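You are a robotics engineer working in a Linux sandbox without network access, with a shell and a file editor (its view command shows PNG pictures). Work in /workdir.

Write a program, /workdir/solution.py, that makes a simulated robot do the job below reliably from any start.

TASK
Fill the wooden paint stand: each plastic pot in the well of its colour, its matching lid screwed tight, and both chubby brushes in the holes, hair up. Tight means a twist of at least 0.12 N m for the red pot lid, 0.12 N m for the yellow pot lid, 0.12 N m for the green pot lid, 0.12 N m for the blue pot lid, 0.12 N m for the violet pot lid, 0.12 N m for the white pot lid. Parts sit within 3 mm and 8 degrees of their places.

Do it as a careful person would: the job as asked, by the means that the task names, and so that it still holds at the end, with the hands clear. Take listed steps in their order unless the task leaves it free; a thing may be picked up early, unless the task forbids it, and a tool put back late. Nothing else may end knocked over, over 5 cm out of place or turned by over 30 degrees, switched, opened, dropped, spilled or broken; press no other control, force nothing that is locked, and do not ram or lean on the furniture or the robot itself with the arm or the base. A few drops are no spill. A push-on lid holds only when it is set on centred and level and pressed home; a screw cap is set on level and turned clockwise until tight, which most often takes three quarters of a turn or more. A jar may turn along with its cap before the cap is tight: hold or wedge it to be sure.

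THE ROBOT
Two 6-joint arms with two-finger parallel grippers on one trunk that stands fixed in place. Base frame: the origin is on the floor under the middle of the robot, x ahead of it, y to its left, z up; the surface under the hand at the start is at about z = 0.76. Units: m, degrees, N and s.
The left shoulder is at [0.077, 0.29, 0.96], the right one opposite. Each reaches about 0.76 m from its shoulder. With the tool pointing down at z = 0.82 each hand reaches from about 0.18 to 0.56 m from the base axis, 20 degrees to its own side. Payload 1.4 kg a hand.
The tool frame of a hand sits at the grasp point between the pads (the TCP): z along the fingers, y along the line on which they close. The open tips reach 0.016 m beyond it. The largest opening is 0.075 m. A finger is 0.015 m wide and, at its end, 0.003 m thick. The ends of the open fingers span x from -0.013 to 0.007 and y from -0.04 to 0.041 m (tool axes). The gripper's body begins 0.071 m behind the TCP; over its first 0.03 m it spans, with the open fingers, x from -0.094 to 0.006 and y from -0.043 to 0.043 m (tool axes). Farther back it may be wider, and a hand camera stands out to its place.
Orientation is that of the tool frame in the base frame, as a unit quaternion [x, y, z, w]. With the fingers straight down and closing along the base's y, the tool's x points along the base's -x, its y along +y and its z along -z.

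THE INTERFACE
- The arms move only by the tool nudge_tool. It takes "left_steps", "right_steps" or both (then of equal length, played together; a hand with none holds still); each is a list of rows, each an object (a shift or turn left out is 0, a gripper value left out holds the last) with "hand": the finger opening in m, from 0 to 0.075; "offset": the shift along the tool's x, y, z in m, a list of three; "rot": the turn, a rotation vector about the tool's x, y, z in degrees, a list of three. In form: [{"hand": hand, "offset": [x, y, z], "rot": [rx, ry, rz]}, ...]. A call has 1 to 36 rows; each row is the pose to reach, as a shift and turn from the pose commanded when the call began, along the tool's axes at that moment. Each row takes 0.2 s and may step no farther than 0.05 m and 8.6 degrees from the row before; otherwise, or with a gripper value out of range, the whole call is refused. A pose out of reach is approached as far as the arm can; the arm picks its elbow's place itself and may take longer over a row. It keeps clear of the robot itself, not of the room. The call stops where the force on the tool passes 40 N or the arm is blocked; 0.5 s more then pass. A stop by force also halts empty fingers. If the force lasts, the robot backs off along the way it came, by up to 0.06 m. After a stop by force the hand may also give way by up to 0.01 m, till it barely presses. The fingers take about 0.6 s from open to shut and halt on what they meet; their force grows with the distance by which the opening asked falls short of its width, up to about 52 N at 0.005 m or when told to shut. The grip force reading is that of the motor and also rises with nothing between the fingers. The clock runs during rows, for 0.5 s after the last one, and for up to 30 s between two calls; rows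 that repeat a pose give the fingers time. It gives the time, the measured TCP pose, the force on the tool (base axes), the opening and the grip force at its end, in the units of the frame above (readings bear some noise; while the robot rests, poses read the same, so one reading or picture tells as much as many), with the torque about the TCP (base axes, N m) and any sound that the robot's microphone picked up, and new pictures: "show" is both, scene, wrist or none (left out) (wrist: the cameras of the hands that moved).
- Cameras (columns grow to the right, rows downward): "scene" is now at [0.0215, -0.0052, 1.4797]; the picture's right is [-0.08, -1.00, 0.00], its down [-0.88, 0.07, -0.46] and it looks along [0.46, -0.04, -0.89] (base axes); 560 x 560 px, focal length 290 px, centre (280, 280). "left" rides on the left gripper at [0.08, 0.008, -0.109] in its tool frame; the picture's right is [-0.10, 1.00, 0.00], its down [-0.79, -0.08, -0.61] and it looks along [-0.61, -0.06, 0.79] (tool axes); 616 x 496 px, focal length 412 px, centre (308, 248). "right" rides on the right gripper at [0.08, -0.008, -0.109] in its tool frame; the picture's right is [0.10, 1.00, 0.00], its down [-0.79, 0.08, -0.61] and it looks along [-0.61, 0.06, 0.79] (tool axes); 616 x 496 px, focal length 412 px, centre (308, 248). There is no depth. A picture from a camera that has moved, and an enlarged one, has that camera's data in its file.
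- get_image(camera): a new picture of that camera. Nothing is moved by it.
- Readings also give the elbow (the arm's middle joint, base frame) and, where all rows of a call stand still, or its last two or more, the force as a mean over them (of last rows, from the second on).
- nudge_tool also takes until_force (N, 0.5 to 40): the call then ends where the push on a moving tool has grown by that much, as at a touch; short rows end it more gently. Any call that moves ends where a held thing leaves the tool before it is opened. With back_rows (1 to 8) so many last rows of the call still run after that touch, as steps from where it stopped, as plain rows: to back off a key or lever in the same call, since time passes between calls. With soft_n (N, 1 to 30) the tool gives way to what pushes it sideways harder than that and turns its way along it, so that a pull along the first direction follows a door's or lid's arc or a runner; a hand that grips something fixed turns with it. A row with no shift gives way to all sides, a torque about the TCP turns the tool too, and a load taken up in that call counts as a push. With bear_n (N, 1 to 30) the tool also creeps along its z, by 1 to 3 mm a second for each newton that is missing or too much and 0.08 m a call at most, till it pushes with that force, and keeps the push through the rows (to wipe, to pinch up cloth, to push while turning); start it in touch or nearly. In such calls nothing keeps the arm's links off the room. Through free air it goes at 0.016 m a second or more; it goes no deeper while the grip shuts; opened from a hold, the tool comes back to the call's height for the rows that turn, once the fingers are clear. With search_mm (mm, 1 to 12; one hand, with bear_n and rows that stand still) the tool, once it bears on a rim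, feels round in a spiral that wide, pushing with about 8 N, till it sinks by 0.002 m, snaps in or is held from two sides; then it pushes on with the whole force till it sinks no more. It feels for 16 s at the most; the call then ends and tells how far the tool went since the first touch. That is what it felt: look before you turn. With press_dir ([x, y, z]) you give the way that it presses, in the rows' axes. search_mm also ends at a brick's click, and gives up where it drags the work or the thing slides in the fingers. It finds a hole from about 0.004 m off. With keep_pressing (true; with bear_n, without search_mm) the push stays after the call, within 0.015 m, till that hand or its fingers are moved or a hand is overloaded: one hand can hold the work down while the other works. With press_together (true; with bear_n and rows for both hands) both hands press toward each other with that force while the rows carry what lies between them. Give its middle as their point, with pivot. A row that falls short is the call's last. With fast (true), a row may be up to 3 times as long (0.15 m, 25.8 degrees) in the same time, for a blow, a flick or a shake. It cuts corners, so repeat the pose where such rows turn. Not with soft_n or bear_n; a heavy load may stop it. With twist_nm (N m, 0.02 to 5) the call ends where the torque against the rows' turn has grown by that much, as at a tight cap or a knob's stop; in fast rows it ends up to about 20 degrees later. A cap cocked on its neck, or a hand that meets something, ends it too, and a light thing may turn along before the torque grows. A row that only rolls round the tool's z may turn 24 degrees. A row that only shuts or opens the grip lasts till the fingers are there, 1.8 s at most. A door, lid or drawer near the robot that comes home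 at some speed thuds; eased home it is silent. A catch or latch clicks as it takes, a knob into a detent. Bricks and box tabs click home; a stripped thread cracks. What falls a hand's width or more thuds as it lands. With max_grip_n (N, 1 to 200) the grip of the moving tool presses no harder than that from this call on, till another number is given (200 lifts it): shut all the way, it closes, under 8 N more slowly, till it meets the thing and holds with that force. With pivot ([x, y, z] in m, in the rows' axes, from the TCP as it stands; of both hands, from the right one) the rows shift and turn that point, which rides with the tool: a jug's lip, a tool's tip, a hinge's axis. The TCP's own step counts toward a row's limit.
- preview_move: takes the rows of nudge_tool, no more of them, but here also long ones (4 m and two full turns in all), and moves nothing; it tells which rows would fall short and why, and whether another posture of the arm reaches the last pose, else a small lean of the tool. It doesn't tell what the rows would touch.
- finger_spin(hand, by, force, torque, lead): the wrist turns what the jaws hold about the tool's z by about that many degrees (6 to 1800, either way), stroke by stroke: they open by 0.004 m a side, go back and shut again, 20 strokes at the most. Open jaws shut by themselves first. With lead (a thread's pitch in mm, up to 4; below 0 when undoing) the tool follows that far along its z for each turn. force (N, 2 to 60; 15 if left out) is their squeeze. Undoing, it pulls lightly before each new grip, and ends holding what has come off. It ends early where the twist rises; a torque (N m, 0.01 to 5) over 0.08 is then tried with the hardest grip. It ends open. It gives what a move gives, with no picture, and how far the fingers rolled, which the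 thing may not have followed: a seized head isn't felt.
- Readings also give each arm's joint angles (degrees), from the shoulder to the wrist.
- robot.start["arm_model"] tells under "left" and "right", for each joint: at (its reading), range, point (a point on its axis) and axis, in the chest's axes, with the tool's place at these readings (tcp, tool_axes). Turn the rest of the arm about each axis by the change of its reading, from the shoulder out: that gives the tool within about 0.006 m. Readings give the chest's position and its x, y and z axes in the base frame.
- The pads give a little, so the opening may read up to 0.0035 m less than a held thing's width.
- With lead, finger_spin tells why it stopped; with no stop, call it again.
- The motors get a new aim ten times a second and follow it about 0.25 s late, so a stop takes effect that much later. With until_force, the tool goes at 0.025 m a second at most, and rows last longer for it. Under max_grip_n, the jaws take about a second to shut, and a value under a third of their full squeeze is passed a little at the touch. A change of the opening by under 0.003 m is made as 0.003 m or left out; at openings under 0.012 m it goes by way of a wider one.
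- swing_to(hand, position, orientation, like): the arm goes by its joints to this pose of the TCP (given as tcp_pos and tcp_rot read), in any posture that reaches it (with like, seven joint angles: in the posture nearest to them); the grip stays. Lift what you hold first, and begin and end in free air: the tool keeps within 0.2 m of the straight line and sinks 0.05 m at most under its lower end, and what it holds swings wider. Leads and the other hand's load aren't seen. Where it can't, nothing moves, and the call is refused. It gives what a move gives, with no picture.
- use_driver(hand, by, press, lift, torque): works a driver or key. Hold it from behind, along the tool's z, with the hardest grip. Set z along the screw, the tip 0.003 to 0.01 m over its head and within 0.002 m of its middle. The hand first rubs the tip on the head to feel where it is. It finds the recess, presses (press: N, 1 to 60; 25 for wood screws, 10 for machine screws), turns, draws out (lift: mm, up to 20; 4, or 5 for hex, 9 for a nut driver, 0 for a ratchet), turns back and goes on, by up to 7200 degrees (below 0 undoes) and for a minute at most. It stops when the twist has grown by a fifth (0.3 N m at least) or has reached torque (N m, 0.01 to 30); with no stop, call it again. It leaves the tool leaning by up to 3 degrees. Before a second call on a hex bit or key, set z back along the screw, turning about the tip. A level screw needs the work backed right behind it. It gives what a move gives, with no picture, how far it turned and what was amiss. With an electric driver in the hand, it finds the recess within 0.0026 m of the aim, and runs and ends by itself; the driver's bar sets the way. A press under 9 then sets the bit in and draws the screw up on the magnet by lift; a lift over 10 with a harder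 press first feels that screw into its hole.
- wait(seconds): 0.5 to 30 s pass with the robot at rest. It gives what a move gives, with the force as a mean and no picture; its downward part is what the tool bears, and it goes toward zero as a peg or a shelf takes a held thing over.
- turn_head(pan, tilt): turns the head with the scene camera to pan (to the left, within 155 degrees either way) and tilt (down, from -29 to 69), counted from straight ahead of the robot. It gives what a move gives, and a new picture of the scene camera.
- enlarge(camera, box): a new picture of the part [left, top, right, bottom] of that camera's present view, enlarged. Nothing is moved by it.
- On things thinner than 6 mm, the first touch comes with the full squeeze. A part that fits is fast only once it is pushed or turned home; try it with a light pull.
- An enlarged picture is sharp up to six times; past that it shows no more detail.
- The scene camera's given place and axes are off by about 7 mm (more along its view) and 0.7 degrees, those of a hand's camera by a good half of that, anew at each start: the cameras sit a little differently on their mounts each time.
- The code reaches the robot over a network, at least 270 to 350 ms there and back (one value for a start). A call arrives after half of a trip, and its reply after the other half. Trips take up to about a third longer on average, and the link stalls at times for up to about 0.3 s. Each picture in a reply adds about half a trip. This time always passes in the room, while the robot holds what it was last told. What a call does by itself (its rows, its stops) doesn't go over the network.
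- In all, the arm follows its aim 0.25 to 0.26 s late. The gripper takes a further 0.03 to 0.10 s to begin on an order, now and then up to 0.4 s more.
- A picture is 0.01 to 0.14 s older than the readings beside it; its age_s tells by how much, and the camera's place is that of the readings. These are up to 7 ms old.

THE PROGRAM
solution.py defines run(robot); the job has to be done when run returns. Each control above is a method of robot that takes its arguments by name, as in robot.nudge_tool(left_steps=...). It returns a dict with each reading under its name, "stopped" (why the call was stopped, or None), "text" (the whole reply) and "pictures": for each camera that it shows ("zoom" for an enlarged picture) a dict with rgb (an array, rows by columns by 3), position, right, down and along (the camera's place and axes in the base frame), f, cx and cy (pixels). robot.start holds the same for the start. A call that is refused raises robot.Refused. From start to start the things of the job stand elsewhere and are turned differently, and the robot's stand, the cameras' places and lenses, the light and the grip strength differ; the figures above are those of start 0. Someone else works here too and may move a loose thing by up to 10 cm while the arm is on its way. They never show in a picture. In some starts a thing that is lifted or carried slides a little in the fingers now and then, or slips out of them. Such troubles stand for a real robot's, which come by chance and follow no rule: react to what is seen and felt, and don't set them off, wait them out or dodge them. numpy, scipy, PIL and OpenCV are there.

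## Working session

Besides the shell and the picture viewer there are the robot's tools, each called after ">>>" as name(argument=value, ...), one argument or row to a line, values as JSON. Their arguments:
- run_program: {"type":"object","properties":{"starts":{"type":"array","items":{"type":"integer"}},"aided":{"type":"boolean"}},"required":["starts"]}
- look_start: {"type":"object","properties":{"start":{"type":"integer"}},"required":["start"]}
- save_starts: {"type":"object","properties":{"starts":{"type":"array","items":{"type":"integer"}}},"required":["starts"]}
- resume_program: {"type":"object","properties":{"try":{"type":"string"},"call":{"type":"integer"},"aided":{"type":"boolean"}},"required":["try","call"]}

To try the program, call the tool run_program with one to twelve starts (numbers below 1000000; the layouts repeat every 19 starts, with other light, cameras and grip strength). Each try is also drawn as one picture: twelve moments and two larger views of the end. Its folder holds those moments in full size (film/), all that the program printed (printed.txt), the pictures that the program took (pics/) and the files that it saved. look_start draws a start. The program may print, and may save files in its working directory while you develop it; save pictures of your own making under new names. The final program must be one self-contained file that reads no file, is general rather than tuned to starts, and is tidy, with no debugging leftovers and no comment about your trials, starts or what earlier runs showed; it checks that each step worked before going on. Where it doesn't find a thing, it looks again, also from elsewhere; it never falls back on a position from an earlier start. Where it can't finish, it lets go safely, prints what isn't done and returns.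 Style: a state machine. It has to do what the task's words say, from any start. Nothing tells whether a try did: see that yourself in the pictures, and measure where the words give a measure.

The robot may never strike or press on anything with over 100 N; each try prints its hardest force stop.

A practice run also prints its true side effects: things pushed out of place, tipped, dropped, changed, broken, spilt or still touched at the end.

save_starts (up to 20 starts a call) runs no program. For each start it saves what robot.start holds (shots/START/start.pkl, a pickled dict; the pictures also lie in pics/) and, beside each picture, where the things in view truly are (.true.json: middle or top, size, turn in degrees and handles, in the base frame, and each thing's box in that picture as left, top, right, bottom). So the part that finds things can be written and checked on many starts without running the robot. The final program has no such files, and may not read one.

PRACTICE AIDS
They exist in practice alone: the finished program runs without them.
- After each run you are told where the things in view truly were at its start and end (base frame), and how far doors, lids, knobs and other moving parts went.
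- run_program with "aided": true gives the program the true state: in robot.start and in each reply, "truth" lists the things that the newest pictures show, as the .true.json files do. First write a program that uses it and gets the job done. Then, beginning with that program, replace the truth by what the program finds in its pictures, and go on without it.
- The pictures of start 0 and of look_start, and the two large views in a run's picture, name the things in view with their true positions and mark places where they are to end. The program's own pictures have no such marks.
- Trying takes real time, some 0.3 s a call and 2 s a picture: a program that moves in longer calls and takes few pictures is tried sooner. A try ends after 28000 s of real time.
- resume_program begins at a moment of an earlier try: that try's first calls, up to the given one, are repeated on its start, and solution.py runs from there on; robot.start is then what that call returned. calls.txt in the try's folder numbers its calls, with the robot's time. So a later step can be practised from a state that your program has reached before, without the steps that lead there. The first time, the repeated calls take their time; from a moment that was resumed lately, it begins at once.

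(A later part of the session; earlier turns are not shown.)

```bash
cd /workdir && sed -n 1,430p job.py
```

```text
from see import *

# ---------------------------------------------------------------- what is known of the table

TRUNK = Solid(box((-0.2, -0.45, 0.7), (0.168, 0.45, 0.89)))
STRIP_HALF = 0.12
USUAL_MERIT = {'pot': 0.88, 'lid': 0.92, 'jar': 0.86, 'brush': 0.84}


def credit(thing, merit):
    """Above 0 where a match in a wide view is good enough to be believed."""
    return merit - USUAL_MERIT[thing.kind] + 0.26


def stands_at(thing, spot):
    return norm(thing.pose[:3, 3] - spot[:3, 3]) < 0.02 and angle(thing.pose[:3, 2], Z) < 10


class Table:
    """The stand and the things of the job. The bench is the place where the stand was first seen."""

    def __init__(self, stand):
        self.bench = self.stand = stand
        self.paints = {colour: [Thing('pot', colour, None), Thing('lid', colour, None)] for colour in WELLS}
        self.brushes = [Thing('brush', 'chubby', None) for _ in HOLES]
        self.rests = {}

    def things(self):
        return [thing for group in (*self.paints.values(), self.brushes) for thing in group]

    def placed(self, *but):
        return [thing for thing in self.things() if thing.pose is not None and thing not in but]

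    def obstacles(self, *but):
        """The trunk, the stand, whatever lies beyond the things of the job, the brushes' rests and those things."""
        stand = Solid(apply(self.stand, box((*-STAND_HALF, TABLE - STAND_TOP), (*STAND_HALF, 0))))
        farthest = max([0.09] + [apply(inv(self.bench), thing.pose[:3, 3])[0] for thing in self.placed()])
        clutter = Solid(apply(self.bench, box((farthest + 0.045, -0.7, -0.03), (0.7, 0.7, 0.012))))
        return [TRUNK, stand, clutter, *(rest for pair in self.rests.values() for rest in pair), *self.placed(*but)]

    def note(self, thing, place):
        """Records where a thing rests; under a brush that lies high there are two wooden rests."""
        thing.pose = place
        if thing.kind == 'brush' and place is not None and abs(place[2, 3] - ON_RESTS) < 0.007:
            frame = pose(np.array([place[:3, 2], np.cross(Z, place[:3, 2]), Z]).T, place[:3, 3] * [1, 1, 0])
            self.rests[thing] = [Solid(apply(frame, box((x - 0.005, -0.015, TABLE), (x + 0.005, 0.015, 0.782)))) for x in (-0.061, 0.019)]

    def taken(self, point, *but):
        """Whether a known thing is at a point."""
        return any(thing.distance(point) < 0.006 for thing in self.placed(*but))

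    def homes(self, thing):
        """The places in the stand that are meant for a thing."""
        if thing.kind == 'brush':
            return [self.stand @ shift([*hole, -SIZES['brush'][1] - HOLE_DEPTH]) for hole in HOLES]
        return [self.stand @ shift([*WELLS[thing.colour], -SIZES['pot'][1] - WELL_DEPTH])]

    def strip(self):
        """Places on the free strip of the table between the boards, and how handy each is."""
        front = np.clip(0.26 - self.bench[0, 3], -0.135, -0.115)
        ways = np.array(list(product(front + np.arange(0, 0.21, 0.04), np.linspace(-STRIP_HALF, STRIP_HALF, 25), [TABLE - STAND_TOP])))
        places = self.bench @ shift(ways)
        free = self.obstacles()[1].distance(places[:, :3, 3] + 0.01 * Z) > 0.035
        return places[free], front - ways[free, 0]

    def spot(self, thing, wanted_y):
        """A pose for a thing to stand on the free strip."""
        places, handy = self.strip()
        places = places @ shift(-SIZES[thing.kind][1] * Z)
        room = np.min([other.distance(places[:, :3, 3]) for other in self.placed(thing)], 0, initial=1)
        return places[(handy + 10 * np.minimum(room, 0.075) - np.abs(places[:, 1, 3] - wanted_y)).argmax()]


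# ---------------------------------------------------------------- the job

LID_SET, LID_TIGHT, NECK_DEPTH = 0.019, 0.015, 0.006
TABLE_TURN, AIR_TURN = 520, 150
STOP_TWIST, SLIP_TWIST = 0.42, 0.27
PLANTED_MERIT, HELD_MERIT = 0.45, 0.35
CLOSE_MERIT = {'pot': 0.52, 'lid': 0.58, 'jar': 0.44, 'brush': 0.5}
SURE_MERIT = {'pot': 0.55, 'lid': 0.84, 'jar': 0.5}
PUSH = np.linspace(0.1, 1, 8)[:, None] * [0, 0, -3.5]
RUB = PUSH[-1] + (np.sin(np.radians(np.arange(45, 361, 45)))[:, None] * circle(1.8, 0, 6)[:3, None]).reshape(-1, 3)
BESIDE = 0.002 * np.array([(0, 0), (0, 0), (1, 0), (-1, 0), (0, 1), (0, -1)])
PATIENCE = 9
HEAD_LEEWAY = spread(0.01, [0.7, 0.7, 1.4])
SIDE_TILTS = (30, 45, 60, 75, 90)
CLEAR_SIGHT = np.array([-0.3, 0, 0.95])
CALIBRATION_VIEWS = [(0, 0, 0, 0.27), (70, 15, 60, 0.24), (0, 25, 0, 0.21), (-70, 15, -60, 0.24), (0, 15, 90, 0.19), (20, 15, -90, 0.19)]


class Job:
    def __init__(self, robot):
        self.robot = robot
        readings = dict(robot.start)
        self.arms = left, right = [Arm(robot, side, readings) for side in ('left', 'right')]
        left.other, right.other = right, left
        self.cameras = {name: Camera(robot, name) for name in ('scene', 'left', 'right')}
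        self.table = self.head = self.task = None
        self.calibrated, self.covered, self.tight, self.done = set(), set(), set(), {}
        self.troubles, self.barren, self.widths = Counter(), [], {'pot': [], 'lid': []}
        self.dice = np.random.default_rng(0)

    def holder(self, thing):
        return next((arm for arm in self.arms if arm.load is thing), None)

    def obstacles(self, arm):
        """What an arm has to keep clear of, the other arm included."""
        for each in self.arms:
            if each.load:
                each.load.pose = each.load_pose
        return (self.table.obstacles(arm.load) if self.table else [TRUNK]) + [Solid(part) for part in arm.other.parts()]

    def travel(self, arm, goal):
        arm.travel(arm.way_to(goal, self.obstacles(arm)))

    def park(self, arm):
        arm.park(self.obstacles(arm))

    def park_both(self):
        """An empty hand goes first, unless only the other one has a free way."""
        for arm in sorted(self.arms, key=lambda arm: (arm.way_to_rest(self.obstacles(arm)) is None, arm.load is not None)):
            self.park(arm)

    def varied(self, merits):
        """The merits, shaken up after trouble so that another way gets its turn."""
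        return merits + 0.12 * min(self.troubles[self.task], 4) * self.dice.random(merits.shape)

    # ------------------------------------------------------------ looking

    def view(self, name, camera, around, arms, parts):
        """A view, enlarged around some points, in which some arms and parts hide what lies behind them."""
        depth = 1 if around is None else apply(inv(camera), around.mean(0))[2] + 0.005
        limbs = [filled(part, 0.008) for arm in arms for part in arm.parts()]
        limbs = [points[(0.02 < ahead) & (ahead < depth)] for points in limbs for ahead in [apply(inv(camera), points)[:, 2]]]
        return self.cameras[name].view(camera, around, [part for part in parts + limbs if len(part) > 2])

    def look(self, arm, around=None):
        arm.settle()
        return self.view(arm.side, arm.camera, around, [arm.other], arm.parts()[:5])

    def look_down(self, around):
        return self.view('scene', self.head, around, self.arms, [TRUNK.corners])

    def look_at(self, arm, thing, margin):
        return self.look(arm, (apply(thing.pose, thing.outline())[:, None] + circle(margin, 0, 4)).reshape(-1, 3))

    def go_over(self, arm, point, yaw, lean, toward, height):
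        """Brings a camera over a point, or as near as the arm can."""
        root = arm.model.root[:3, 3]
        bearing = np.degrees(np.arctan2(*(point - root)[1::-1]))
        tool = spin(bearing + toward) @ spin(-lean, Y) @ spin(yaw - toward) @ pose(DOWN)
        sight = apply(tool, unit(CLEAR_SIGHT))
        tool = shift(point + sight * height / sight[2] - apply(tool, arm.model.mount[:3, 3])) @ tool
        while arm.model.margin(tool) < 4 and norm(tool[:2, 3] - root[:2]) > 0.2:
            tool[:2, 3] += 0.01 * unit(root[:2] - tool[:2, 3])
        self.travel(arm, tool)

    def way_to_see(self, arm, thing, points, eye, near, tilts):
        """A way, if there is one, to see some points at a thing from another side than an eye does, with the arm close to a pose."""
        target, mount, ways, obstacles = points.mean(0), arm.model.mount, directions(tilts, 15), self.obstacles(arm)
        sight = pose(along(CLEAR_SIGHT, np.zeros(3))[:3, :3], mount[:3, 3])
        tools = along(-ways, target)[:, None] @ SPINS[::2] @ shift(-0.21 * Z) @ inv(sight)
        rays = points + np.linspace(0.1, 0.9, 17)[:, None, None, None] * (target + 0.21 * ways[:, None] - points)
        open_air = ramp(np.min([obstacle.distance(rays.reshape(-1, 3)) for obstacle in obstacles if obstacle is not thing], 0), 0, 0.008)
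        seen = open_air.reshape(rays.shape[:-1]).min(0)[:, None] * self.cameras[arm.side].shows(mount, hand_parts(arm.opening)[:5], apply(inv(tools), points))
        if thing.kind == 'brush':
            axis = thing.pose[:3, 2]
            apart = 90 - np.abs(90 - angle(np.cross(ways, axis), np.cross(eye - target, axis)))
            sides = ramp(apart, 10, 55) * ramp(norm(np.cross(ways, axis)), 0.4, 0.85)
        else:
            sides = ramp(angle(ways, eye - target), 10, 38)
        merits = self.varied(4 * seen.mean(-1) + 2 * sides[:, None] - 0.3 * norm(arm.model.joints(tools) - arm.model.joints(near)))
        usable = (arm.model.margin(tools) > 4) & (seen.mean(-1) > 0.4)
        tools, merits = tools[usable], merits[usable]
        for first in range(0, len(tools), 100):
            batch = np.argsort(-merits)[first:first + 100]
            room = arm.room(tools[batch], obstacles, BOARD, 0.04)
            best = np.argsort(-merits[batch] - 0.7 * ramp(room, 0.022, 0.04))
            for tool in tools[batch][best][room[best] > 0.022][:8]:
                path = arm.way_to(tool, obstacles, 0.014)
                if path is not None:
                    return path

    def anchor(self, view):
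        """How far a view's camera is off, by the stand that it shows; None if that is not where it should be."""
        seen = find_stand(view, self.table.stand, 0.03, spread(0.003, [0.3, 0.3, 0.6]))
        if seen is not None and norm(seen[:3, 3] - self.table.stand[:3, 3]) < 0.015:
            return self.table.stand @ inv(seen)

    def missed(self, thing):
        """Forgets a thing that a close look does not show, unless it is felt in a hand; gives the trouble."""
        if not self.holder(thing):
            self.barren.append(Thing(thing.kind, thing.colour, thing.pose))
            thing.pose = None
        return Trouble(f'the {thing} is not seen where it should be')

    def find_resting(self, views, thing):
        """Updates where a thing rests, if close views show it; tells whether they do."""
        place, merit = find_again(views, thing)
        for mate in self.table.paints.get(thing.colour, []):
            if mate is not thing and not self.holder(mate) and merit < 0.8:
                mates_place, mates_merit = find_on(views, mate, [thing.mark], thing.bottom())
                if mates_merit > max(merit + 0.18, 0.75):
                    mate.pose, thing.pose = mates_place, None
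                    raise Trouble(f'what was taken for the {thing} is the {mate}')
        if merit < CLOSE_MERIT[thing.kind]:
            return False
        place = right_way_up(views[0], place) if thing.kind == 'lid' else place
        stands = thing.kind != 'brush' and angle(place[:3, 2], Z) < 7
        self.table.note(thing, aligned(thing.pose, shift(place[:3, 3]) if stands else place))
        return True

    def find_held(self, views, holder, leeway, fan=93):
        """Updates where a thing is in a hand, if close views show it; gives the merit, 0 if they do not."""
        thing = holder.load
        holder.check_grip(thing)
        place, merit = find_near(views, thing, holder.load_pose, leeway, holder.tool, fan)
        if merit < HELD_MERIT:
            return 0
        thing.pose = aligned(holder.load_pose, place)
        return merit

    def measure_load(self, arm):
        """Checks the grip and sees how the load sits in it; in doubt, or if it is seen end on, the other hand looks how it leans.

        A brush lies in line with the hand's camera, which cannot tell how it has turned.
        """
        thing, helper, shifts = arm.load, arm.other, [0.002, 0.001, 0.002]
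        arm.check_grip(thing)
        thing.pose = arm.load_pose
        if thing.kind == 'brush':
            return
        view = self.look_at(arm, thing, 0.01)
        merit = self.find_held([view], arm, spread(shifts, [1, 5, 1]))
        place, axis = thing.pose, thing.pose[:3, 2]
        if merit < SURE_MERIT[thing.kind] or angle(axis, arm.load_pose[:3, 2]) > 10 or abs(angle(axis, view.eye - place[:3, 3]) - 90) > 70:
            path = self.way_to_see(helper, thing, thing.spots(), view.eye, helper.tool, SIDE_TILTS)
            if path is not None:
                helper.travel(path)
                if self.find_held([self.look_at(helper, thing, 0.025), view], arm, spread(0.005, 3)):
                    arm.grip = inv(arm.tool) @ thing.pose
                    self.find_held([view], arm, spread(shifts, 1), fan=1)
                    place = thing.pose
                self.park(helper)
        thing.pose, arm.grip = place, inv(arm.tool) @ place

    def pot_hangs_on(self, arm):
        """Sees if the lid in a hand has taken hold of its pot and lifted it; then the load is a jar."""
        lid = Thing('lid', arm.load.colour, arm.load_pose)
        pot = Thing('pot', lid.colour, lid.pose @ shift(-(LID_SET + LID_TIGHT) / 2 * Z))
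        view = self.look_at(arm, pot, 0.015).behind([lid])
        if fit([view], looks_of(pot), pot.pose, spread(0.001, 2), reach=0.002)[1] < 0.48:
            return False
        arm.grip = arm.grip @ shift(-LID_TIGHT * Z)
        arm.load = Thing('jar', lid.colour, arm.load_pose)
        self.table.paints[lid.colour] = [arm.load]
        return True

    def views_of_brush(self, arm, brush, home, eye, exact=True):
        """Two views of an upright brush and its hole: from another side than an eye's, and from a third.

        They are set right by the stand; unless they have to be exact, they also serve if it is hidden.
        """
        hole = home[:3, 3] * [1, 1, 0] + STAND_TOP * Z
        stand_end = apply(self.table.stand, box((-0.06, -0.115, 0.002), (0.06, -0.08, 0.002))[::2])
        points, views = np.r_[apply(brush.pose, np.linspace(-0.05, 0.03, 6)[:, None] * Z), hole + circle(0.025, 0.002, 4), stand_end], []
        for _ in range(4):
            arm.travel(self.way_to_see(arm, brush, points, eye, arm.tool, (35, 45, 55, 65)))
            view = self.look(arm, hole + box((-0.07, -0.07, -0.01), (0.07, 0.07, 0.13)))
            error, eye = self.anchor(view.behind([*self.done, brush])), view.eye
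            if error is not None:
                view.camera = error @ view.camera
            if error is not None or not exact:
                views.append(view.of(brush, self.done))
            if len(views) == 2:
                self.park(arm)
                return views
        raise Trouble('the stand is not where it was')

    def review(self, view):
        """Forgets the things in the stand that a view no longer shows as well as they were seen there."""
        for thing, merit in list(self.done.items()):
            if find_home([view.of(thing, self.done)], thing, thing.pose)[1] < merit - 0.15:
                print(f'trouble: the {thing} has left its place')
                del self.done[thing]
                thing.pose = None

    def confirm(self, areas):
        """Confirms the things where they were, in views of level areas; forgets those that are gone."""
        table = self.table
        planted = [brush for brush in table.placed() if brush.kind == 'brush' and brush.pose[2, 2] > 0.9]
        for thing in table.placed(*self.done, *planted, *(arm.load for arm in self.arms)):
            view = min(areas, key=lambda area: norm(area[1].mean(0) - thing.pose[:3, 3]))[0]
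            place, merit = find_at(view, thing, thing.mark, table.stand, thing.pose)
            table.note(thing, place if credit(thing, merit) > 0.03 else None)

    def search(self, areas):
        """Seeks the things whose places are not known, in views of level areas."""
        for colour, group in self.table.paints.items():
            lost = [thing for thing in group if thing.pose is None]
            if colour in self.covered and len(lost) == len(group):
                kinds = ['jar'] if colour in self.tight else ['jar', 'pot', 'lid']
                found = self.candidates(areas, [Thing(kind, colour, None) for kind in kinds])
                if found:
                    kinds = ['jar'] if max(found, key=found.get).kind == 'jar' else ['pot', 'lid']
                    group[:] = lost = [Thing(kind, colour, None) for kind in kinds]
            self.assign(lost, areas)
        self.assign([brush for brush in self.table.brushes if brush.pose is None], areas)

    def candidates(self, areas, sought):
        """Matches for things of one colour where no known thing is, and how believable each is."""
        found = {}
        for (view, corners), kind in product(areas, sorted({thing.kind for thing in sought})):
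            for seed in seeds(view, Thing(kind, sought[0].colour, None), corners.min(0), corners.max(0)):
                if not self.table.taken(seed):
                    thing = Thing(kind, sought[0].colour, None)
                    thing.pose, merit = find_at(view, thing, seed, self.table.stand)
                    if credit(thing, merit) > 0 and not any(map(thing.overlaps, self.table.placed())):
                        doubt = sum(str(other) == str(thing) and other.distance(thing.pose[:3, 3]) < 0.02 for other in self.barren)
                        found[thing] = credit(thing, merit) - 0.12 * doubt
        return {thing: belief for thing, belief in found.items() if belief > 0}

    def assign(self, lost, areas):
        """Gives one or two lost things the matches that are the most believable together."""
        found, kinds = self.candidates(areas, lost), Counter(thing.kind for thing in lost)
        choices = [*combinations(found, 1), *((a, b) for a, b in combinations(found, 2) if not a.overlaps(b))]
        choices = [matches for matches in choices if not Counter(match.kind for match in matches) - kinds]
        for match in max(choices, key=lambda matches: sum(map(found.get, matches)), default=()):
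            self.table.note(next(thing for thing in lost if thing.kind == match.kind and thing.pose is None), match.pose)

    # ------------------------------------------------------------ getting a thing into the right grip

    def rate_at(self, arm, thing, place, grasps, *but):
        """Merit of each grasp, at each spin, of a thing that stands at a place."""
        on_strip = abs(apply(inv(self.table.bench), place[:3, 3])[1]) < STRIP_HALF + 0.005
        floor = TABLE if on_strip else np.clip(Thing(thing.kind, None, place).bottom(), TABLE, BOARD)
        return rate(arm.model, place @ SPINS @ grasps[:, None], thing.opening, self.table.obstacles(thing, *but), floor)

    def rate_load(self, arm, place, *but):
        return self.rate_at(arm, arm.load, place, inv(arm.grip)[None], *but)[0]

    def take(self, arm, thing, tool, find, tilts):
        """Looks at a thing from two sides and grips it close to a planned pose, unless the looks disagree with that or each other."""
        grasp, back = inv(thing.pose) @ tool, shift(-APPROACH * Z)

        def turned():
            return angle((thing.pose @ grasp)[:3, :3].T, tool[:3, :3].T).max()

        arm.set_opening(thing.opening)
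        arm.travel(self.way_to_see(arm, thing, thing.spots(), apply(tool @ back, arm.model.mount[:3, 3]), tool @ back, tilts))
        aside = [view for view in [self.look_at(arm, thing, 0.025)] if find([view])]
        if turned() > 25:
            return False
        seen = thing.pose
        self.travel(arm, seen @ grasp @ back)
        if not find([self.look_at(arm, thing, 0.012 if aside else 0.025), *aside]):
            raise self.missed(thing)
        if aside and norm((thing.pose - seen)[:3, 3]) > 0.025:
            thing.pose = seen
            return False
        if turned() > 12:
            return False
        goal = arm.within_reach(thing.pose @ grasp)
        arm.glide(goal @ shift(-0.035 * Z), 0.02)
        arm.glide(goal)
        arm.shut_on(thing)
        return True

    def pick_up(self, thing, prospects):
        grasps, merits = GRASPS[thing.kind]
        totals = self.varied(np.array([self.rate_at(arm, thing, thing.pose, grasps) + (merits + prospects[arm])[:, None] for arm in self.arms]))
        if not np.isfinite(totals.max()):
            raise Trouble(f'no hand can get at the {thing}')
        side, grasp, spun = np.unravel_index(totals.argmax(), totals.shape)
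        arm = self.arms[side]
        self.park(arm.other)
        if self.take(arm, thing, thing.pose @ SPINS[spun] @ grasps[grasp], lambda views: self.find_resting(views, thing), (0, 15, 30, 45, 55)):
            self.feel_end(arm)
            arm.move(shift(0.04 * Z) @ arm.aim, 0.008)
            self.measure_load(arm)

    def feel_end(self, arm):
        """The ends of the white jar look alike, but a lid is wider than a pot."""
        thing = arm.load
        if thing.kind in self.widths:
            self.widths[thing.kind].append(arm.opening)
        elif thing.colour == 'white':
            by_lid = arm.opening > np.mean([np.median(widths) for widths in self.widths.values()])
            if by_lid != (apply(inv(arm.grip), 0.009 * Z)[2] > 0.004):
                arm.grip = arm.grip @ pose(DOWN, sum(SIZES['jar'][1:]) * Z)

    def meet(self, giver, prospects, sweep=0):
        """The free hand grips what the other one holds, in the air, where that one can turn it through a sweep."""
        taker, thing = giver.other, giver.load
        grasps, merits = GRASPS[thing.kind]
        merits, spins = merits + prospects, SPINS[::2]
        held = inv(giver.grip)
        solids = [Solid(apply(held, part)) for part in hand_parts(giver.opening)]
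        tools = (spins @ grasps[np.isfinite(merits), None]).reshape(-1, 4, 4)
        gaps = np.min([clearance(tools @ shift(-back * Z), hand_outline(opening), solids, -1)
                       for back, opening in ((0, giver.opening), (0, thing.opening), (0.03, thing.opening))], 0)
        merits = np.repeat(merits[np.isfinite(merits)], len(spins)) + np.where(gaps > 0.003, 2 * ramp(gaps, 0, 0.012), -np.inf)
        best = np.argsort(-merits)[:60]
        tools, merits = tools[best], merits[best]
        x, obstacles = self.table.bench[0, 3], self.table.obstacles(thing)
        points = np.array(list(product((x - 0.12, x - 0.06, x), (-0.03, 0, 0.03), (0.87, 0.9, 0.94, 0.98))))
        places = (along(directions(range(0, 181, 30), 30), points[:, None])[:, :, None] @ spins).reshape(-1, 4, 4)
        swept = spin(-np.arange(0, sweep + 1, 30.0)) @ held
        for tool in swept:
            places = places[(giver.model.margin(places @ tool) > 3) & (apply(places @ tool, WRIST_FROM_TOOL)[:, 2] > 0.88)]
        for tool in swept:
            places = places[giver.room(places @ tool, obstacles, BOARD) > 0.015]
        aims = places[:, None] @ tools
        wrists = apply(aims, WRIST_FROM_TOOL)
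        margins = np.minimum(taker.model.margin(aims), giver.model.margin(places @ held)[:, None])
        apart = taker.sign * (wrists - apply(places @ held, WRIST_FROM_TOOL)[:, None])[..., 1]
        totals = self.varied(merits + 2 * ramp(margins, 3, 14) + 2 * ramp(apart, 0.1, 0.35) - 12 * places[:, None, 2, 3])
        totals[(margins < 3) | (apart < 0.12) | (wrists[..., 2] < 0.88)] = -np.inf
        for i, j in zip(*np.unravel_index(np.argsort(-totals, axis=None)[:1000], totals.shape)):
            way = aims[i, j] @ shift([0 * Z, -APPROACH * Z])
            if np.isfinite(totals[i, j]) and taker.model.margin(way[1]) > -5 and taker.room(way, obstacles, BOARD).min() > 0.018:
                if taker.room(way, [Solid(part) for part in link_parts(giver.model.frames(places[i] @ held))]).min() > 0.018:
                    break
        else:
            raise Trouble(f'the hands cannot meet at the {thing}')
        self.park(taker)
        self.travel(giver, places[i] @ held)
        thing.pose = giver.load_pose
        if not self.take(taker, thing, thing.pose @ tools[j], lambda views: self.find_held(views, giver, spread(0.005, 3)), SIDE_TILTS):
```

```bash
cd /workdir && sed -n 431,840p job.py
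```

```text
            giver.grip = inv(giver.tool) @ thing.pose
            raise Trouble(f'the {thing} has turned in the {giver.side} hand')

    def hover(self, arm, goal, *but, height=HOVER, unveil=False):
        """Brings the load over a goal, a brush from the side; gives the goal, spun to suit.

        To unveil the goal, the load keeps as far aside as it takes for the hand's camera to see past it.
        """
        tools = goal @ SPINS @ inv(arm.grip)
        merits = self.rate_load(arm, goal, *but) - 0.03 * norm(arm.model.joints(tools) - arm.joints)
        best = self.varied(merits + np.abs(tools[:, 1, 2]) * (arm.load.kind == 'brush')).argmax()
        down = (tools[best] @ arm.model.mount)[:3, 1]
        aside = unveil * max(0.034 - 0.06 * down[2], 0) * unit(down * [1, 1, 0])
        self.park(arm.other)
        self.travel(arm, shift(height * Z + aside) @ tools[best])
        return goal @ SPINS[best]

    def set_down(self, arm, goal):
        goal = self.hover(arm, goal, height=0.025)
        self.measure_load(arm)
        if not arm.load_upright:
            raise Trouble(f'the {arm.load} has turned in the {arm.side} hand')
        arm.glide(shift(0.003 * Z) @ aligned(arm.load_pose, goal) @ inv(arm.grip))
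        arm.press(0.008)
        arm.release()

    def bring(self, thing, goal, *but):
        """Gets a thing into a hand that can set it at a goal, by way of the table or the other hand if need be."""
        grasps = GRASPS[thing.kind][0]
        for _ in range(7):
            holder = self.holder(thing)
            if holder and not holder.holds_hair and self.rate_load(holder, goal, *but).max() > 0.5:
                return holder
            spot = self.table.spot(thing, 0)
            final = {arm: self.rate_at(arm, thing, goal, grasps, *but).max(1) for arm in self.arms}
            staged = thing.kind == 'brush' or (not holder and stands_at(thing, spot))
            interim = {arm: -np.inf if staged else self.rate_at(arm, thing, spot, grasps).max(1) for arm in self.arms}
            leaves_top_free = grasps[:, 2, 2] * (thing.kind != 'brush') - 30 * grasps[:, 2, 3] * (thing.kind == 'pot')
            prospects = {arm: np.maximum(2 * final[arm] - 0.5, np.maximum(interim[arm], leaves_top_free - 3)) for arm in self.arms}
            if not holder:
                self.pick_up(thing, prospects)
            elif not staged and self.rate_load(holder, spot).max() > 0.5:
                self.set_down(holder, spot)
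            else:
                self.meet(holder, prospects[holder.other])
                holder.release()
                self.park(holder)
                self.measure_load(holder.other)
        raise Trouble(f'no grip on the {thing} suits its place')

    def land(self, arm, goal):
        """Brings the load's foot to a pose; the joints stick and slip, so that may take several approaches."""
        foot = SIZES[arm.load.kind][1] * Z
        for count in range(4):
            if count:
                arm.move(shift(0.016 * Z) @ arm.aim, 0.005)
            arm.glide(goal @ inv(arm.grip), 0.005)
            if norm((apply(arm.load_pose, foot) - apply(goal, foot))[:2]) < 0.0009:
                break

    def insert(self, arm, goal, depth, beside):
        """Lowers the load to a goal of which the last depth lies in or over another part; tells if it went home, else lifts it.

        It aims beside the goal by so much along the line of sight, which pictures tell worst, and across it.
        """
        if arm.holds_hair or not arm.load_upright:
            return False
        goal, ahead = aligned(arm.load_pose, goal), unit(arm.camera[:3, 2] * [1, 1, 0])

        def height():
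            return arm.load_pose[2, 3] - goal[2, 3]

        self.land(arm, shift(beside @ [ahead, np.cross(Z, ahead)] + (depth + 0.004) * Z) @ goal)
        arm.press(height() - depth + 0.005)
        touch = arm.aim
        arm.bear(touch, PUSH)
        if depth > NECK_DEPTH and height() > depth - 0.004:
            arm.bear(touch, RUB)
        if height() < depth - 0.002:
            arm.move(shift(-(depth + 0.003) * Z) @ touch, 0.0025)
        arm.check_grip(arm.load)
        if -0.007 < height() < min(depth / 3, 0.005):
            return True
        arm.move(shift(0.025 * Z) @ touch, 0.005)
        return False

    def twirl(self, arm, lid, stroke, grasp):
        """Turns a lid in strokes, pressing so that its pot stays; a jar that turns as a whole soon walks off."""
        turned, first = 0, lid.pose
        while True:
            arm.glide(lid.pose @ stroke[0] @ grasp, 0.006)
            arm.shut_on(lid)
            held, centre = inv(lid.pose @ stroke[0]) @ arm.tool, shift(arm.load_pose[:3, 3])
            arm.press(0.025)
            for part in np.array_split(stroke[1:], (len(stroke) + 8) // 10):
                arm.go(shift(-0.028 * Z) @ centre @ part @ held)
                turned += STROKE_STEP * len(part)
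                lid.pose = shift(arm.load_pose[:3, 3])
                if turned > TABLE_TURN or (turned > 150 and norm((lid.pose - first)[:2, 3]) > 0.012):
                    return arm.move(arm.tool, 0.005)
            arm.move(arm.tool, 0.005)
            arm.load = None
            arm.set_opening(lid.opening)
            arm.go(shift(0.012 * Z) @ lid.pose @ stroke[::-1] @ grasp)

    def wring(self, arm, helper):
        """Turns a lid through one stroke while the helper holds the pot and feels the twist; tells if it came tight."""
        helper.settle()
        axis, start, idle = arm.load_pose, arm.aim, helper.torque
        turned, twists = 0, [0]
        while turned < AIR_TURN:
            turned += 3 if twists[-1] < SLIP_TWIST else 1.5
            arm.go([axis @ spin(-turned) @ inv(axis) @ start])
            helper.check_grip(helper.load)
            twists.append(abs(helper.torque - idle))
            if twists[-1] > STOP_TWIST or min(twists[-10:]) > SLIP_TWIST:
                return True
        arm.set_opening(helper.load.opening)
        arm.go(axis @ spin(np.arange(-turned, 10, STROKE_STEP)) @ inv(axis) @ start)
        arm.glide(axis @ inv(arm.grip))
        arm.set_opening(0)
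        arm.check_grip(helper.load)
        return False

    # ------------------------------------------------------------ states: each gives the next one

    def set_up(self):
        """Finds the stand, whose place sets the frame of all later measures."""
        self.park_both()
        pan, tilt = [(0, 60), (15, 52), (-15, 66)][self.troubles[None] % 3]
        head = camera_pose(self.robot.turn_head(pan=pan, tilt=tilt)['pictures']['scene'])
        middle = shift([0.48, 0, STAND_TOP])
        view = self.cameras['scene'].view(head, apply(middle, box((-0.23, -0.25, 0), (0.23, 0.25, 0))))
        rough = spot_stand(view, middle, 0.3, range(-30, 31, 6))
        self.cameras['scene'].balance(view, rough)
        seen = find_stand(view, rough, 0.03, HEAD_LEEWAY)
        if seen is None:
            raise Trouble('the stand is not seen')
        stand = aligned(seen, shift(view.at_height(seen[:3, 3], STAND_TOP)))
        self.table, self.head = Table(stand), stand @ inv(seen) @ head
        return self.survey

    def survey(self):
        """Looks the table over with the head."""
        self.park_both()
        for arm in self.arms:
            if arm.load and arm.load.kind == 'lid' and arm.load.colour in self.covered:
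                self.pot_hangs_on(arm)
        table = self.table
        corners = [apply(table.bench, box((-0.2, y - 0.2, 0), (0.16, y + 0.2, 0))) for y in (0, 0.36, -0.36)]
        areas = [(self.look_down(around), around) for around in corners]
        seen = find_stand(areas[0][0], table.stand, 0.12, HEAD_LEEWAY)
        if seen is not None:
            stand = aligned(seen, shift(areas[0][0].at_height(seen[:3, 3], STAND_TOP)))
            if norm(apply(stand, circle(0.1)) - apply(table.stand, circle(0.1))).max() > 0.003:
                for thing in self.done:
                    thing.pose = stand @ inv(table.stand) @ thing.pose
                table.stand = stand
            self.review(areas[0][0])
        self.confirm(areas)
        self.search(areas)
        return self.calibrate if len(self.calibrated) < 2 else self.choose

    def calibrate(self):
        """Learns an arm's errors from pictures of the stand."""
        arm = next(arm for arm in self.arms if arm not in self.calibrated)
        stand, joints, cameras, miss = self.table.stand, [], [], 1
        arm.model.errors = arm.model.MEAN
        for way in CALIBRATION_VIEWS:
            self.go_over(arm, stand[:3, 3] + 0.02 * Y, *way)
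            view = self.look(arm)
            rough = spot_stand(view, stand, 0.05, range(-9, 10, 3))
            self.cameras[arm.side].balance(view, rough)
            seen = find_stand(view, rough, 0.05, spread(0.01, [5, 5, 10]))
            if seen is not None:
                joints.append(arm.joints)
                cameras.append(stand @ inv(seen) @ view.camera)
                miss = arm.model.learn(np.array(joints), np.array(cameras))
        if len(joints) < 5 or miss > 0.003:
            raise Trouble(f'the {arm.side} arm does not agree with its camera')
        self.calibrated.add(arm)
        self.park(arm)
        return self.calibrate if len(self.calibrated) < 2 else self.choose

    def undone(self):
        """The tasks that are left: colours, then brushes."""
        table = self.table
        return [colour for colour, group in table.paints.items() if group[0] not in self.done] + [brush for brush in table.brushes if brush not in self.done]

    def choose(self):
        """Keeps to a task through three troubles, then tries the others first; standing brushes would be in the way."""
        tasks = [task for task in self.undone() if self.troubles[task] < PATIENCE]
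        self.task = min(tasks, key=lambda task: self.troubles[task] // 3 + 1.5 * (task not in WELLS), default=None)
        group = self.table.paints.get(self.task, [self.task])
        if any(arm.load and arm.load not in group for arm in self.arms):
            return self.put_aside
        if self.task is None:
            return None
        if any(thing.pose is None for thing in group):
            return self.seek
        if self.task in self.table.brushes:
            planted = any(norm(self.task.pose - home).max() < 1e-6 for home in self.table.homes(self.task))
            return self.inspect_brush if planted else self.plant_brush
        return self.seat_jar if self.task in self.tight else self.stage_pot

    def seek(self):
        """Looks for missing things farther out with the head, then from the hands."""
        table = self.table
        for arm, way in [(None, 0), *product(self.arms, [(-0.08, 0.04), (0.08, 0.04), (0.08, 0.3), (-0.1, 0.3)])]:
            if arm is None:
                corners = [apply(table.bench, box((x - 0.2, y - 0.2, 0), (x + 0.2, y + 0.2, 0))) for x, y in product((-0.05, 0.25), (-0.55, -0.18, 0.18, 0.55))]
                self.search([(self.look_down(around), around) for around in corners])
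            elif not arm.load:
                middle = apply(table.bench, [way[0], way[1] * arm.sign, 0])
                self.park(arm.other)
                self.go_over(arm, middle, 0, 15, 0, 0.29)
                self.search([(self.look(arm), middle + box((-0.16, -0.2, 0), (0.16, 0.2, 0)))])
            missing = [str(thing) for thing in table.paints.get(self.task, [self.task]) if thing.pose is None]
            if not missing:
                return self.choose
        self.troubles[self.task] += 2
        self.barren.clear()
        for mate in table.paints.get(self.task, []):
            if mate.pose is not None:
                self.missed(mate)
        raise Trouble('not found: ' + ', '.join(missing))

    def stage_pot(self):
        """Stands the pot where a hand can turn a lid on it."""
        pot, *lid = self.table.paints[self.task]
        spot = self.table.spot(pot, -0.04)
        if self.holder(pot) or not stands_at(pot, spot):
            if lid and self.holder(lid[0]):
                return self.put_aside
            self.set_down(self.bring(pot, spot), spot)
        return self.set_lid if lid else self.screw_lid

    def set_lid(self):
        pot, lid = self.table.paints[self.task]
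        for beside in BESIDE:
            goal = shift(pot.pose[:3, 3] + LID_SET * Z)
            arm = self.bring(lid, goal, pot)
            self.hover(arm, goal, pot, unveil=True)
            self.measure_load(arm)
            if self.task in self.covered and self.pot_hangs_on(arm):
                return self.stage_pot
            view = self.look(arm, apply(pot.pose, pot.outline() * 1.7)).behind([lid])
            if not self.find_resting([view], pot):
                raise self.missed(pot)
            if angle(pot.pose[:3, 2], Z) > 30:
                raise Trouble(f'the {pot} does not stand')
            pot.pose = find_standing(view, pot)
            self.covered.add(self.task)
            if self.insert(arm, shift(pot.pose[:3, 3] + LID_SET * Z), NECK_DEPTH, beside):
                arm.release()
                self.table.paints[self.task] = [Thing('jar', self.task, shift([*lid.pose[:2, 3], pot.pose[2, 3]]))]
                return self.screw_lid
        raise Trouble(f'the {lid} does not go onto its pot')

    def screw_lid(self):
        """Screws the lid most of the way on, and sees that the pot comes along when it is lifted."""
        jar = self.table.paints[self.task][0]
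        lid = Thing('lid', jar.colour, shift(jar.pose[:3, 3] + LID_SET * Z))
        grasp = pose(DOWN, 0.0115 * Z)
        strokes = {arm: arm.stroke(lid.pose, grasp, self.table.obstacles(jar)) for arm in self.arms}
        arm = max(self.arms, key=lambda arm: min(len(strokes[arm]), 36) - 5 * norm(arm.tool[:3, 3] - lid.pose[:3, 3]))
        stroke = strokes[arm]
        if len(stroke) < 12:
            raise Trouble(f'no hand can turn the {lid}')
        self.park(arm.other)
        arm.set_opening(lid.opening)
        self.travel(arm, shift(0.045 * Z) @ lid.pose @ stroke[0] @ grasp)
        place, merit = find_near([self.look_at(arm, lid, 0.015)], lid, lid.pose, spread([0.01, 0.01, 0.002], 3), lid.pose @ stroke[0] @ grasp)
        if merit < CLOSE_MERIT['lid']:
            raise Trouble(f'the {lid} is not on its pot')
        lid.pose = shift(place[:3, 3])
        self.twirl(arm, lid, stroke, grasp)
        arm.move(shift(0.05 * Z) @ arm.aim, 0.006)
        if not self.pot_hangs_on(arm):
            self.table.paints[self.task] = [Thing('pot', jar.colour, shift([*lid.pose[:2, 3], jar.pose[2, 3]])), lid]
            raise Trouble(f'the {lid} has not taken hold')
        self.measure_load(arm)
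        return self.tighten_lid

    def tighten_lid(self):
        """One hand holds the pot from below and feels the twist while the other turns the lid."""
        jar = self.table.paints[self.task][0]
        arm, grasps = self.holder(jar), GRASPS['jar'][0]
        helper = arm.other
        self.meet(arm, np.where((grasps[:, 2, 2] > 0.999) & (grasps[:, 2, 3] < 0), 0, -np.inf), AIR_TURN)
        tight = any(self.wring(arm, helper) for _ in range(4))
        helper.release()
        self.park(helper)
        if not tight:
            raise Trouble(f'the {jar.colour} lid does not come tight')
        self.tight.add(self.task)
        self.measure_load(arm)
        return self.seat_jar

    def seat_jar(self):
        jar = self.table.paints[self.task][0]
        home = self.table.homes(jar)[0]
        for beside in BESIDE:
            arm = self.bring(jar, home)
            self.hover(arm, home)
            self.measure_load(arm)
            error = self.anchor(self.look(arm).behind([jar, *self.done]))
            if error is None:
                raise Trouble('the stand is not where it was')
            if self.insert(arm, inv(error) @ home, WELL_DEPTH, beside):
                arm.release()
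                jar.pose = home
                return self.inspect_jar
        raise Trouble(f'the {jar} does not go into its well')

    def inspect_jar(self):
        """Sees with the head, the hands clear, that the jar stands in its well."""
        jar = self.table.paints[self.task][0]
        self.park_both()
        view = self.look_down(apply(jar.pose, jar.outline() * 1.3)).of(jar, self.done)
        merit = find_home([view], jar, jar.pose)[1]
        if merit < (0.66 if jar.colour == 'white' else 0.48):
            raise Trouble(f'the {jar} is not seen in its well')
        self.done[jar] = merit
        return self.survey

    def plant_brush(self):
        """The other hand looks how the brush hangs over its hole and, before it is let go, that it has gone in."""
        brush, foot = self.task, SIZES['brush'][1] * Z
        home = next(home for home in self.table.homes(brush) if not self.table.taken(home[:3, 3], brush))
        for beside in BESIDE:
            arm = self.bring(brush, home)
            spun = self.hover(arm, home, height=HOLE_DEPTH + 0.035)
            arm.glide(shift((HOLE_DEPTH + 0.018) * Z) @ spun @ inv(arm.grip))
            brush.pose = expected = arm.load_pose
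            if not self.find_held(self.views_of_brush(arm.other, brush, home, arm.camera[:3, 3]), arm, spread(0.003, 3)):
                raise self.missed(brush)
            arm.grip = inv(arm.tool) @ brush.pose
            if norm(apply(brush.pose, foot) - apply(expected, foot)) > 0.008 or not self.insert(arm, home, HOLE_DEPTH, beside):
                continue
            upright = shift((apply(arm.load_pose, foot) - apply(home, foot)) * [1, 1, 0]) @ aligned(arm.load_pose, home)
            arm.glide(upright @ inv(arm.grip))
            place, merit = find_home(self.views_of_brush(arm.other, brush, home, arm.camera[:3, 3], exact=False), brush, home)
            if merit > PLANTED_MERIT and norm((place - home)[:2, 3]) < 0.006:
                arm.release()
                brush.pose = home
                return self.inspect_brush
            arm.move(shift((HOLE_DEPTH + 0.025) * Z) @ arm.aim, 0.005)
        raise Trouble(f'the {brush} does not go into its hole')

    def inspect_brush(self):
        """Sees from two sides that the brush stands upright in its hole."""
        brush, home = self.task, self.task.pose
        for arm in self.arms[::-1]:
            self.park(arm.other)
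            place, merit = find_home(self.views_of_brush(arm, brush, home, self.head[:3, 3]), brush, home)
            if merit > PLANTED_MERIT and norm((place - home)[:2, 3]) < 0.0025:
                self.done[brush] = PLANTED_MERIT
                return self.survey
        brush.pose = place if merit > PLANTED_MERIT else None
        raise Trouble(f'the {brush} does not stand upright in its hole')

    def recover(self):
        """Lets go of what is not properly held, and draws the fingers away from what they stand around."""
        for arm in self.arms[::1 if self.arms[0].load and self.arms[0].grip[2, 2] > 0 else -1]:
            thing = arm.load
            if thing and not arm.fits(thing):
                arm.load = None
                thing.pose = thing.pose if self.holder(thing) else None
                arm.withdraw(thing.opening)
            elif thing and (arm.other.load is thing or thing not in self.table.things()):
                arm.release()
            elif not thing and self.table and any(other.distance(apply(arm.tool, 0.01 * Z)) < 0.012 for other in self.table.placed()):
                arm.withdraw(min(max(arm.opening + 0.012, 0.028), 0.075))
        return self.survey if self.table else self.set_up

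    def put_aside(self):
        """Sets down what a hand holds on the free strip, standing or lying as its grip allows."""
        arm = next(arm for arm in self.arms if arm.load)
        thing = arm.load
        strip, handy = self.table.strip()
        lying = shift(thing.radius * Z) @ spin(np.array([0.0, 180, 90, 270])) @ spin(90.0, Y)
        standing = shift(-SIZES[thing.kind][1] * Z)
        stances = {'brush': lying[2:], 'lid': [standing, standing @ pose(DOWN)]}.get(thing.kind, [standing, *lying])
        places = (strip[::3, None] @ np.array(stances)).reshape(-1, 4, 4)
        rooms = clearance(places, thing.outline(), self.table.obstacles(thing), 0, 0.04)
        merits = 10 * rooms + (handy[::3, None] - 0.02 * np.arange(len(stances))).ravel() - 0.1 * np.abs(places[:, 1, 3])
        for drop, i in product((0.001, 0.006, 0.012, 0.02, 0.03), np.argsort(-merits)):
            goal = shift(drop * Z) @ places[i]
            if rooms[i] > 0.01 and np.isfinite(self.rate_load(arm, goal).max()):
                arm.move(self.hover(arm, goal, height=0.025) @ inv(arm.grip), 0.005)
                arm.release()
                return self.survey
        raise Trouble(f'there is no place to put the {thing} down')

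    def run(self, state):
        while state:
            try:
                state = state()
            except (Trouble, self.robot.Refused) as trouble:
                print('trouble:', trouble)
                self.troubles[self.task] += 1
                state = self.recover if self.troubles[self.task] < PATIENCE + 4 else None
        for task in self.undone() if self.table else ['the stand was not found']:
            print('not done:', task)


def run(robot):
    job = Job(robot)
    job.run(job.set_up)
```

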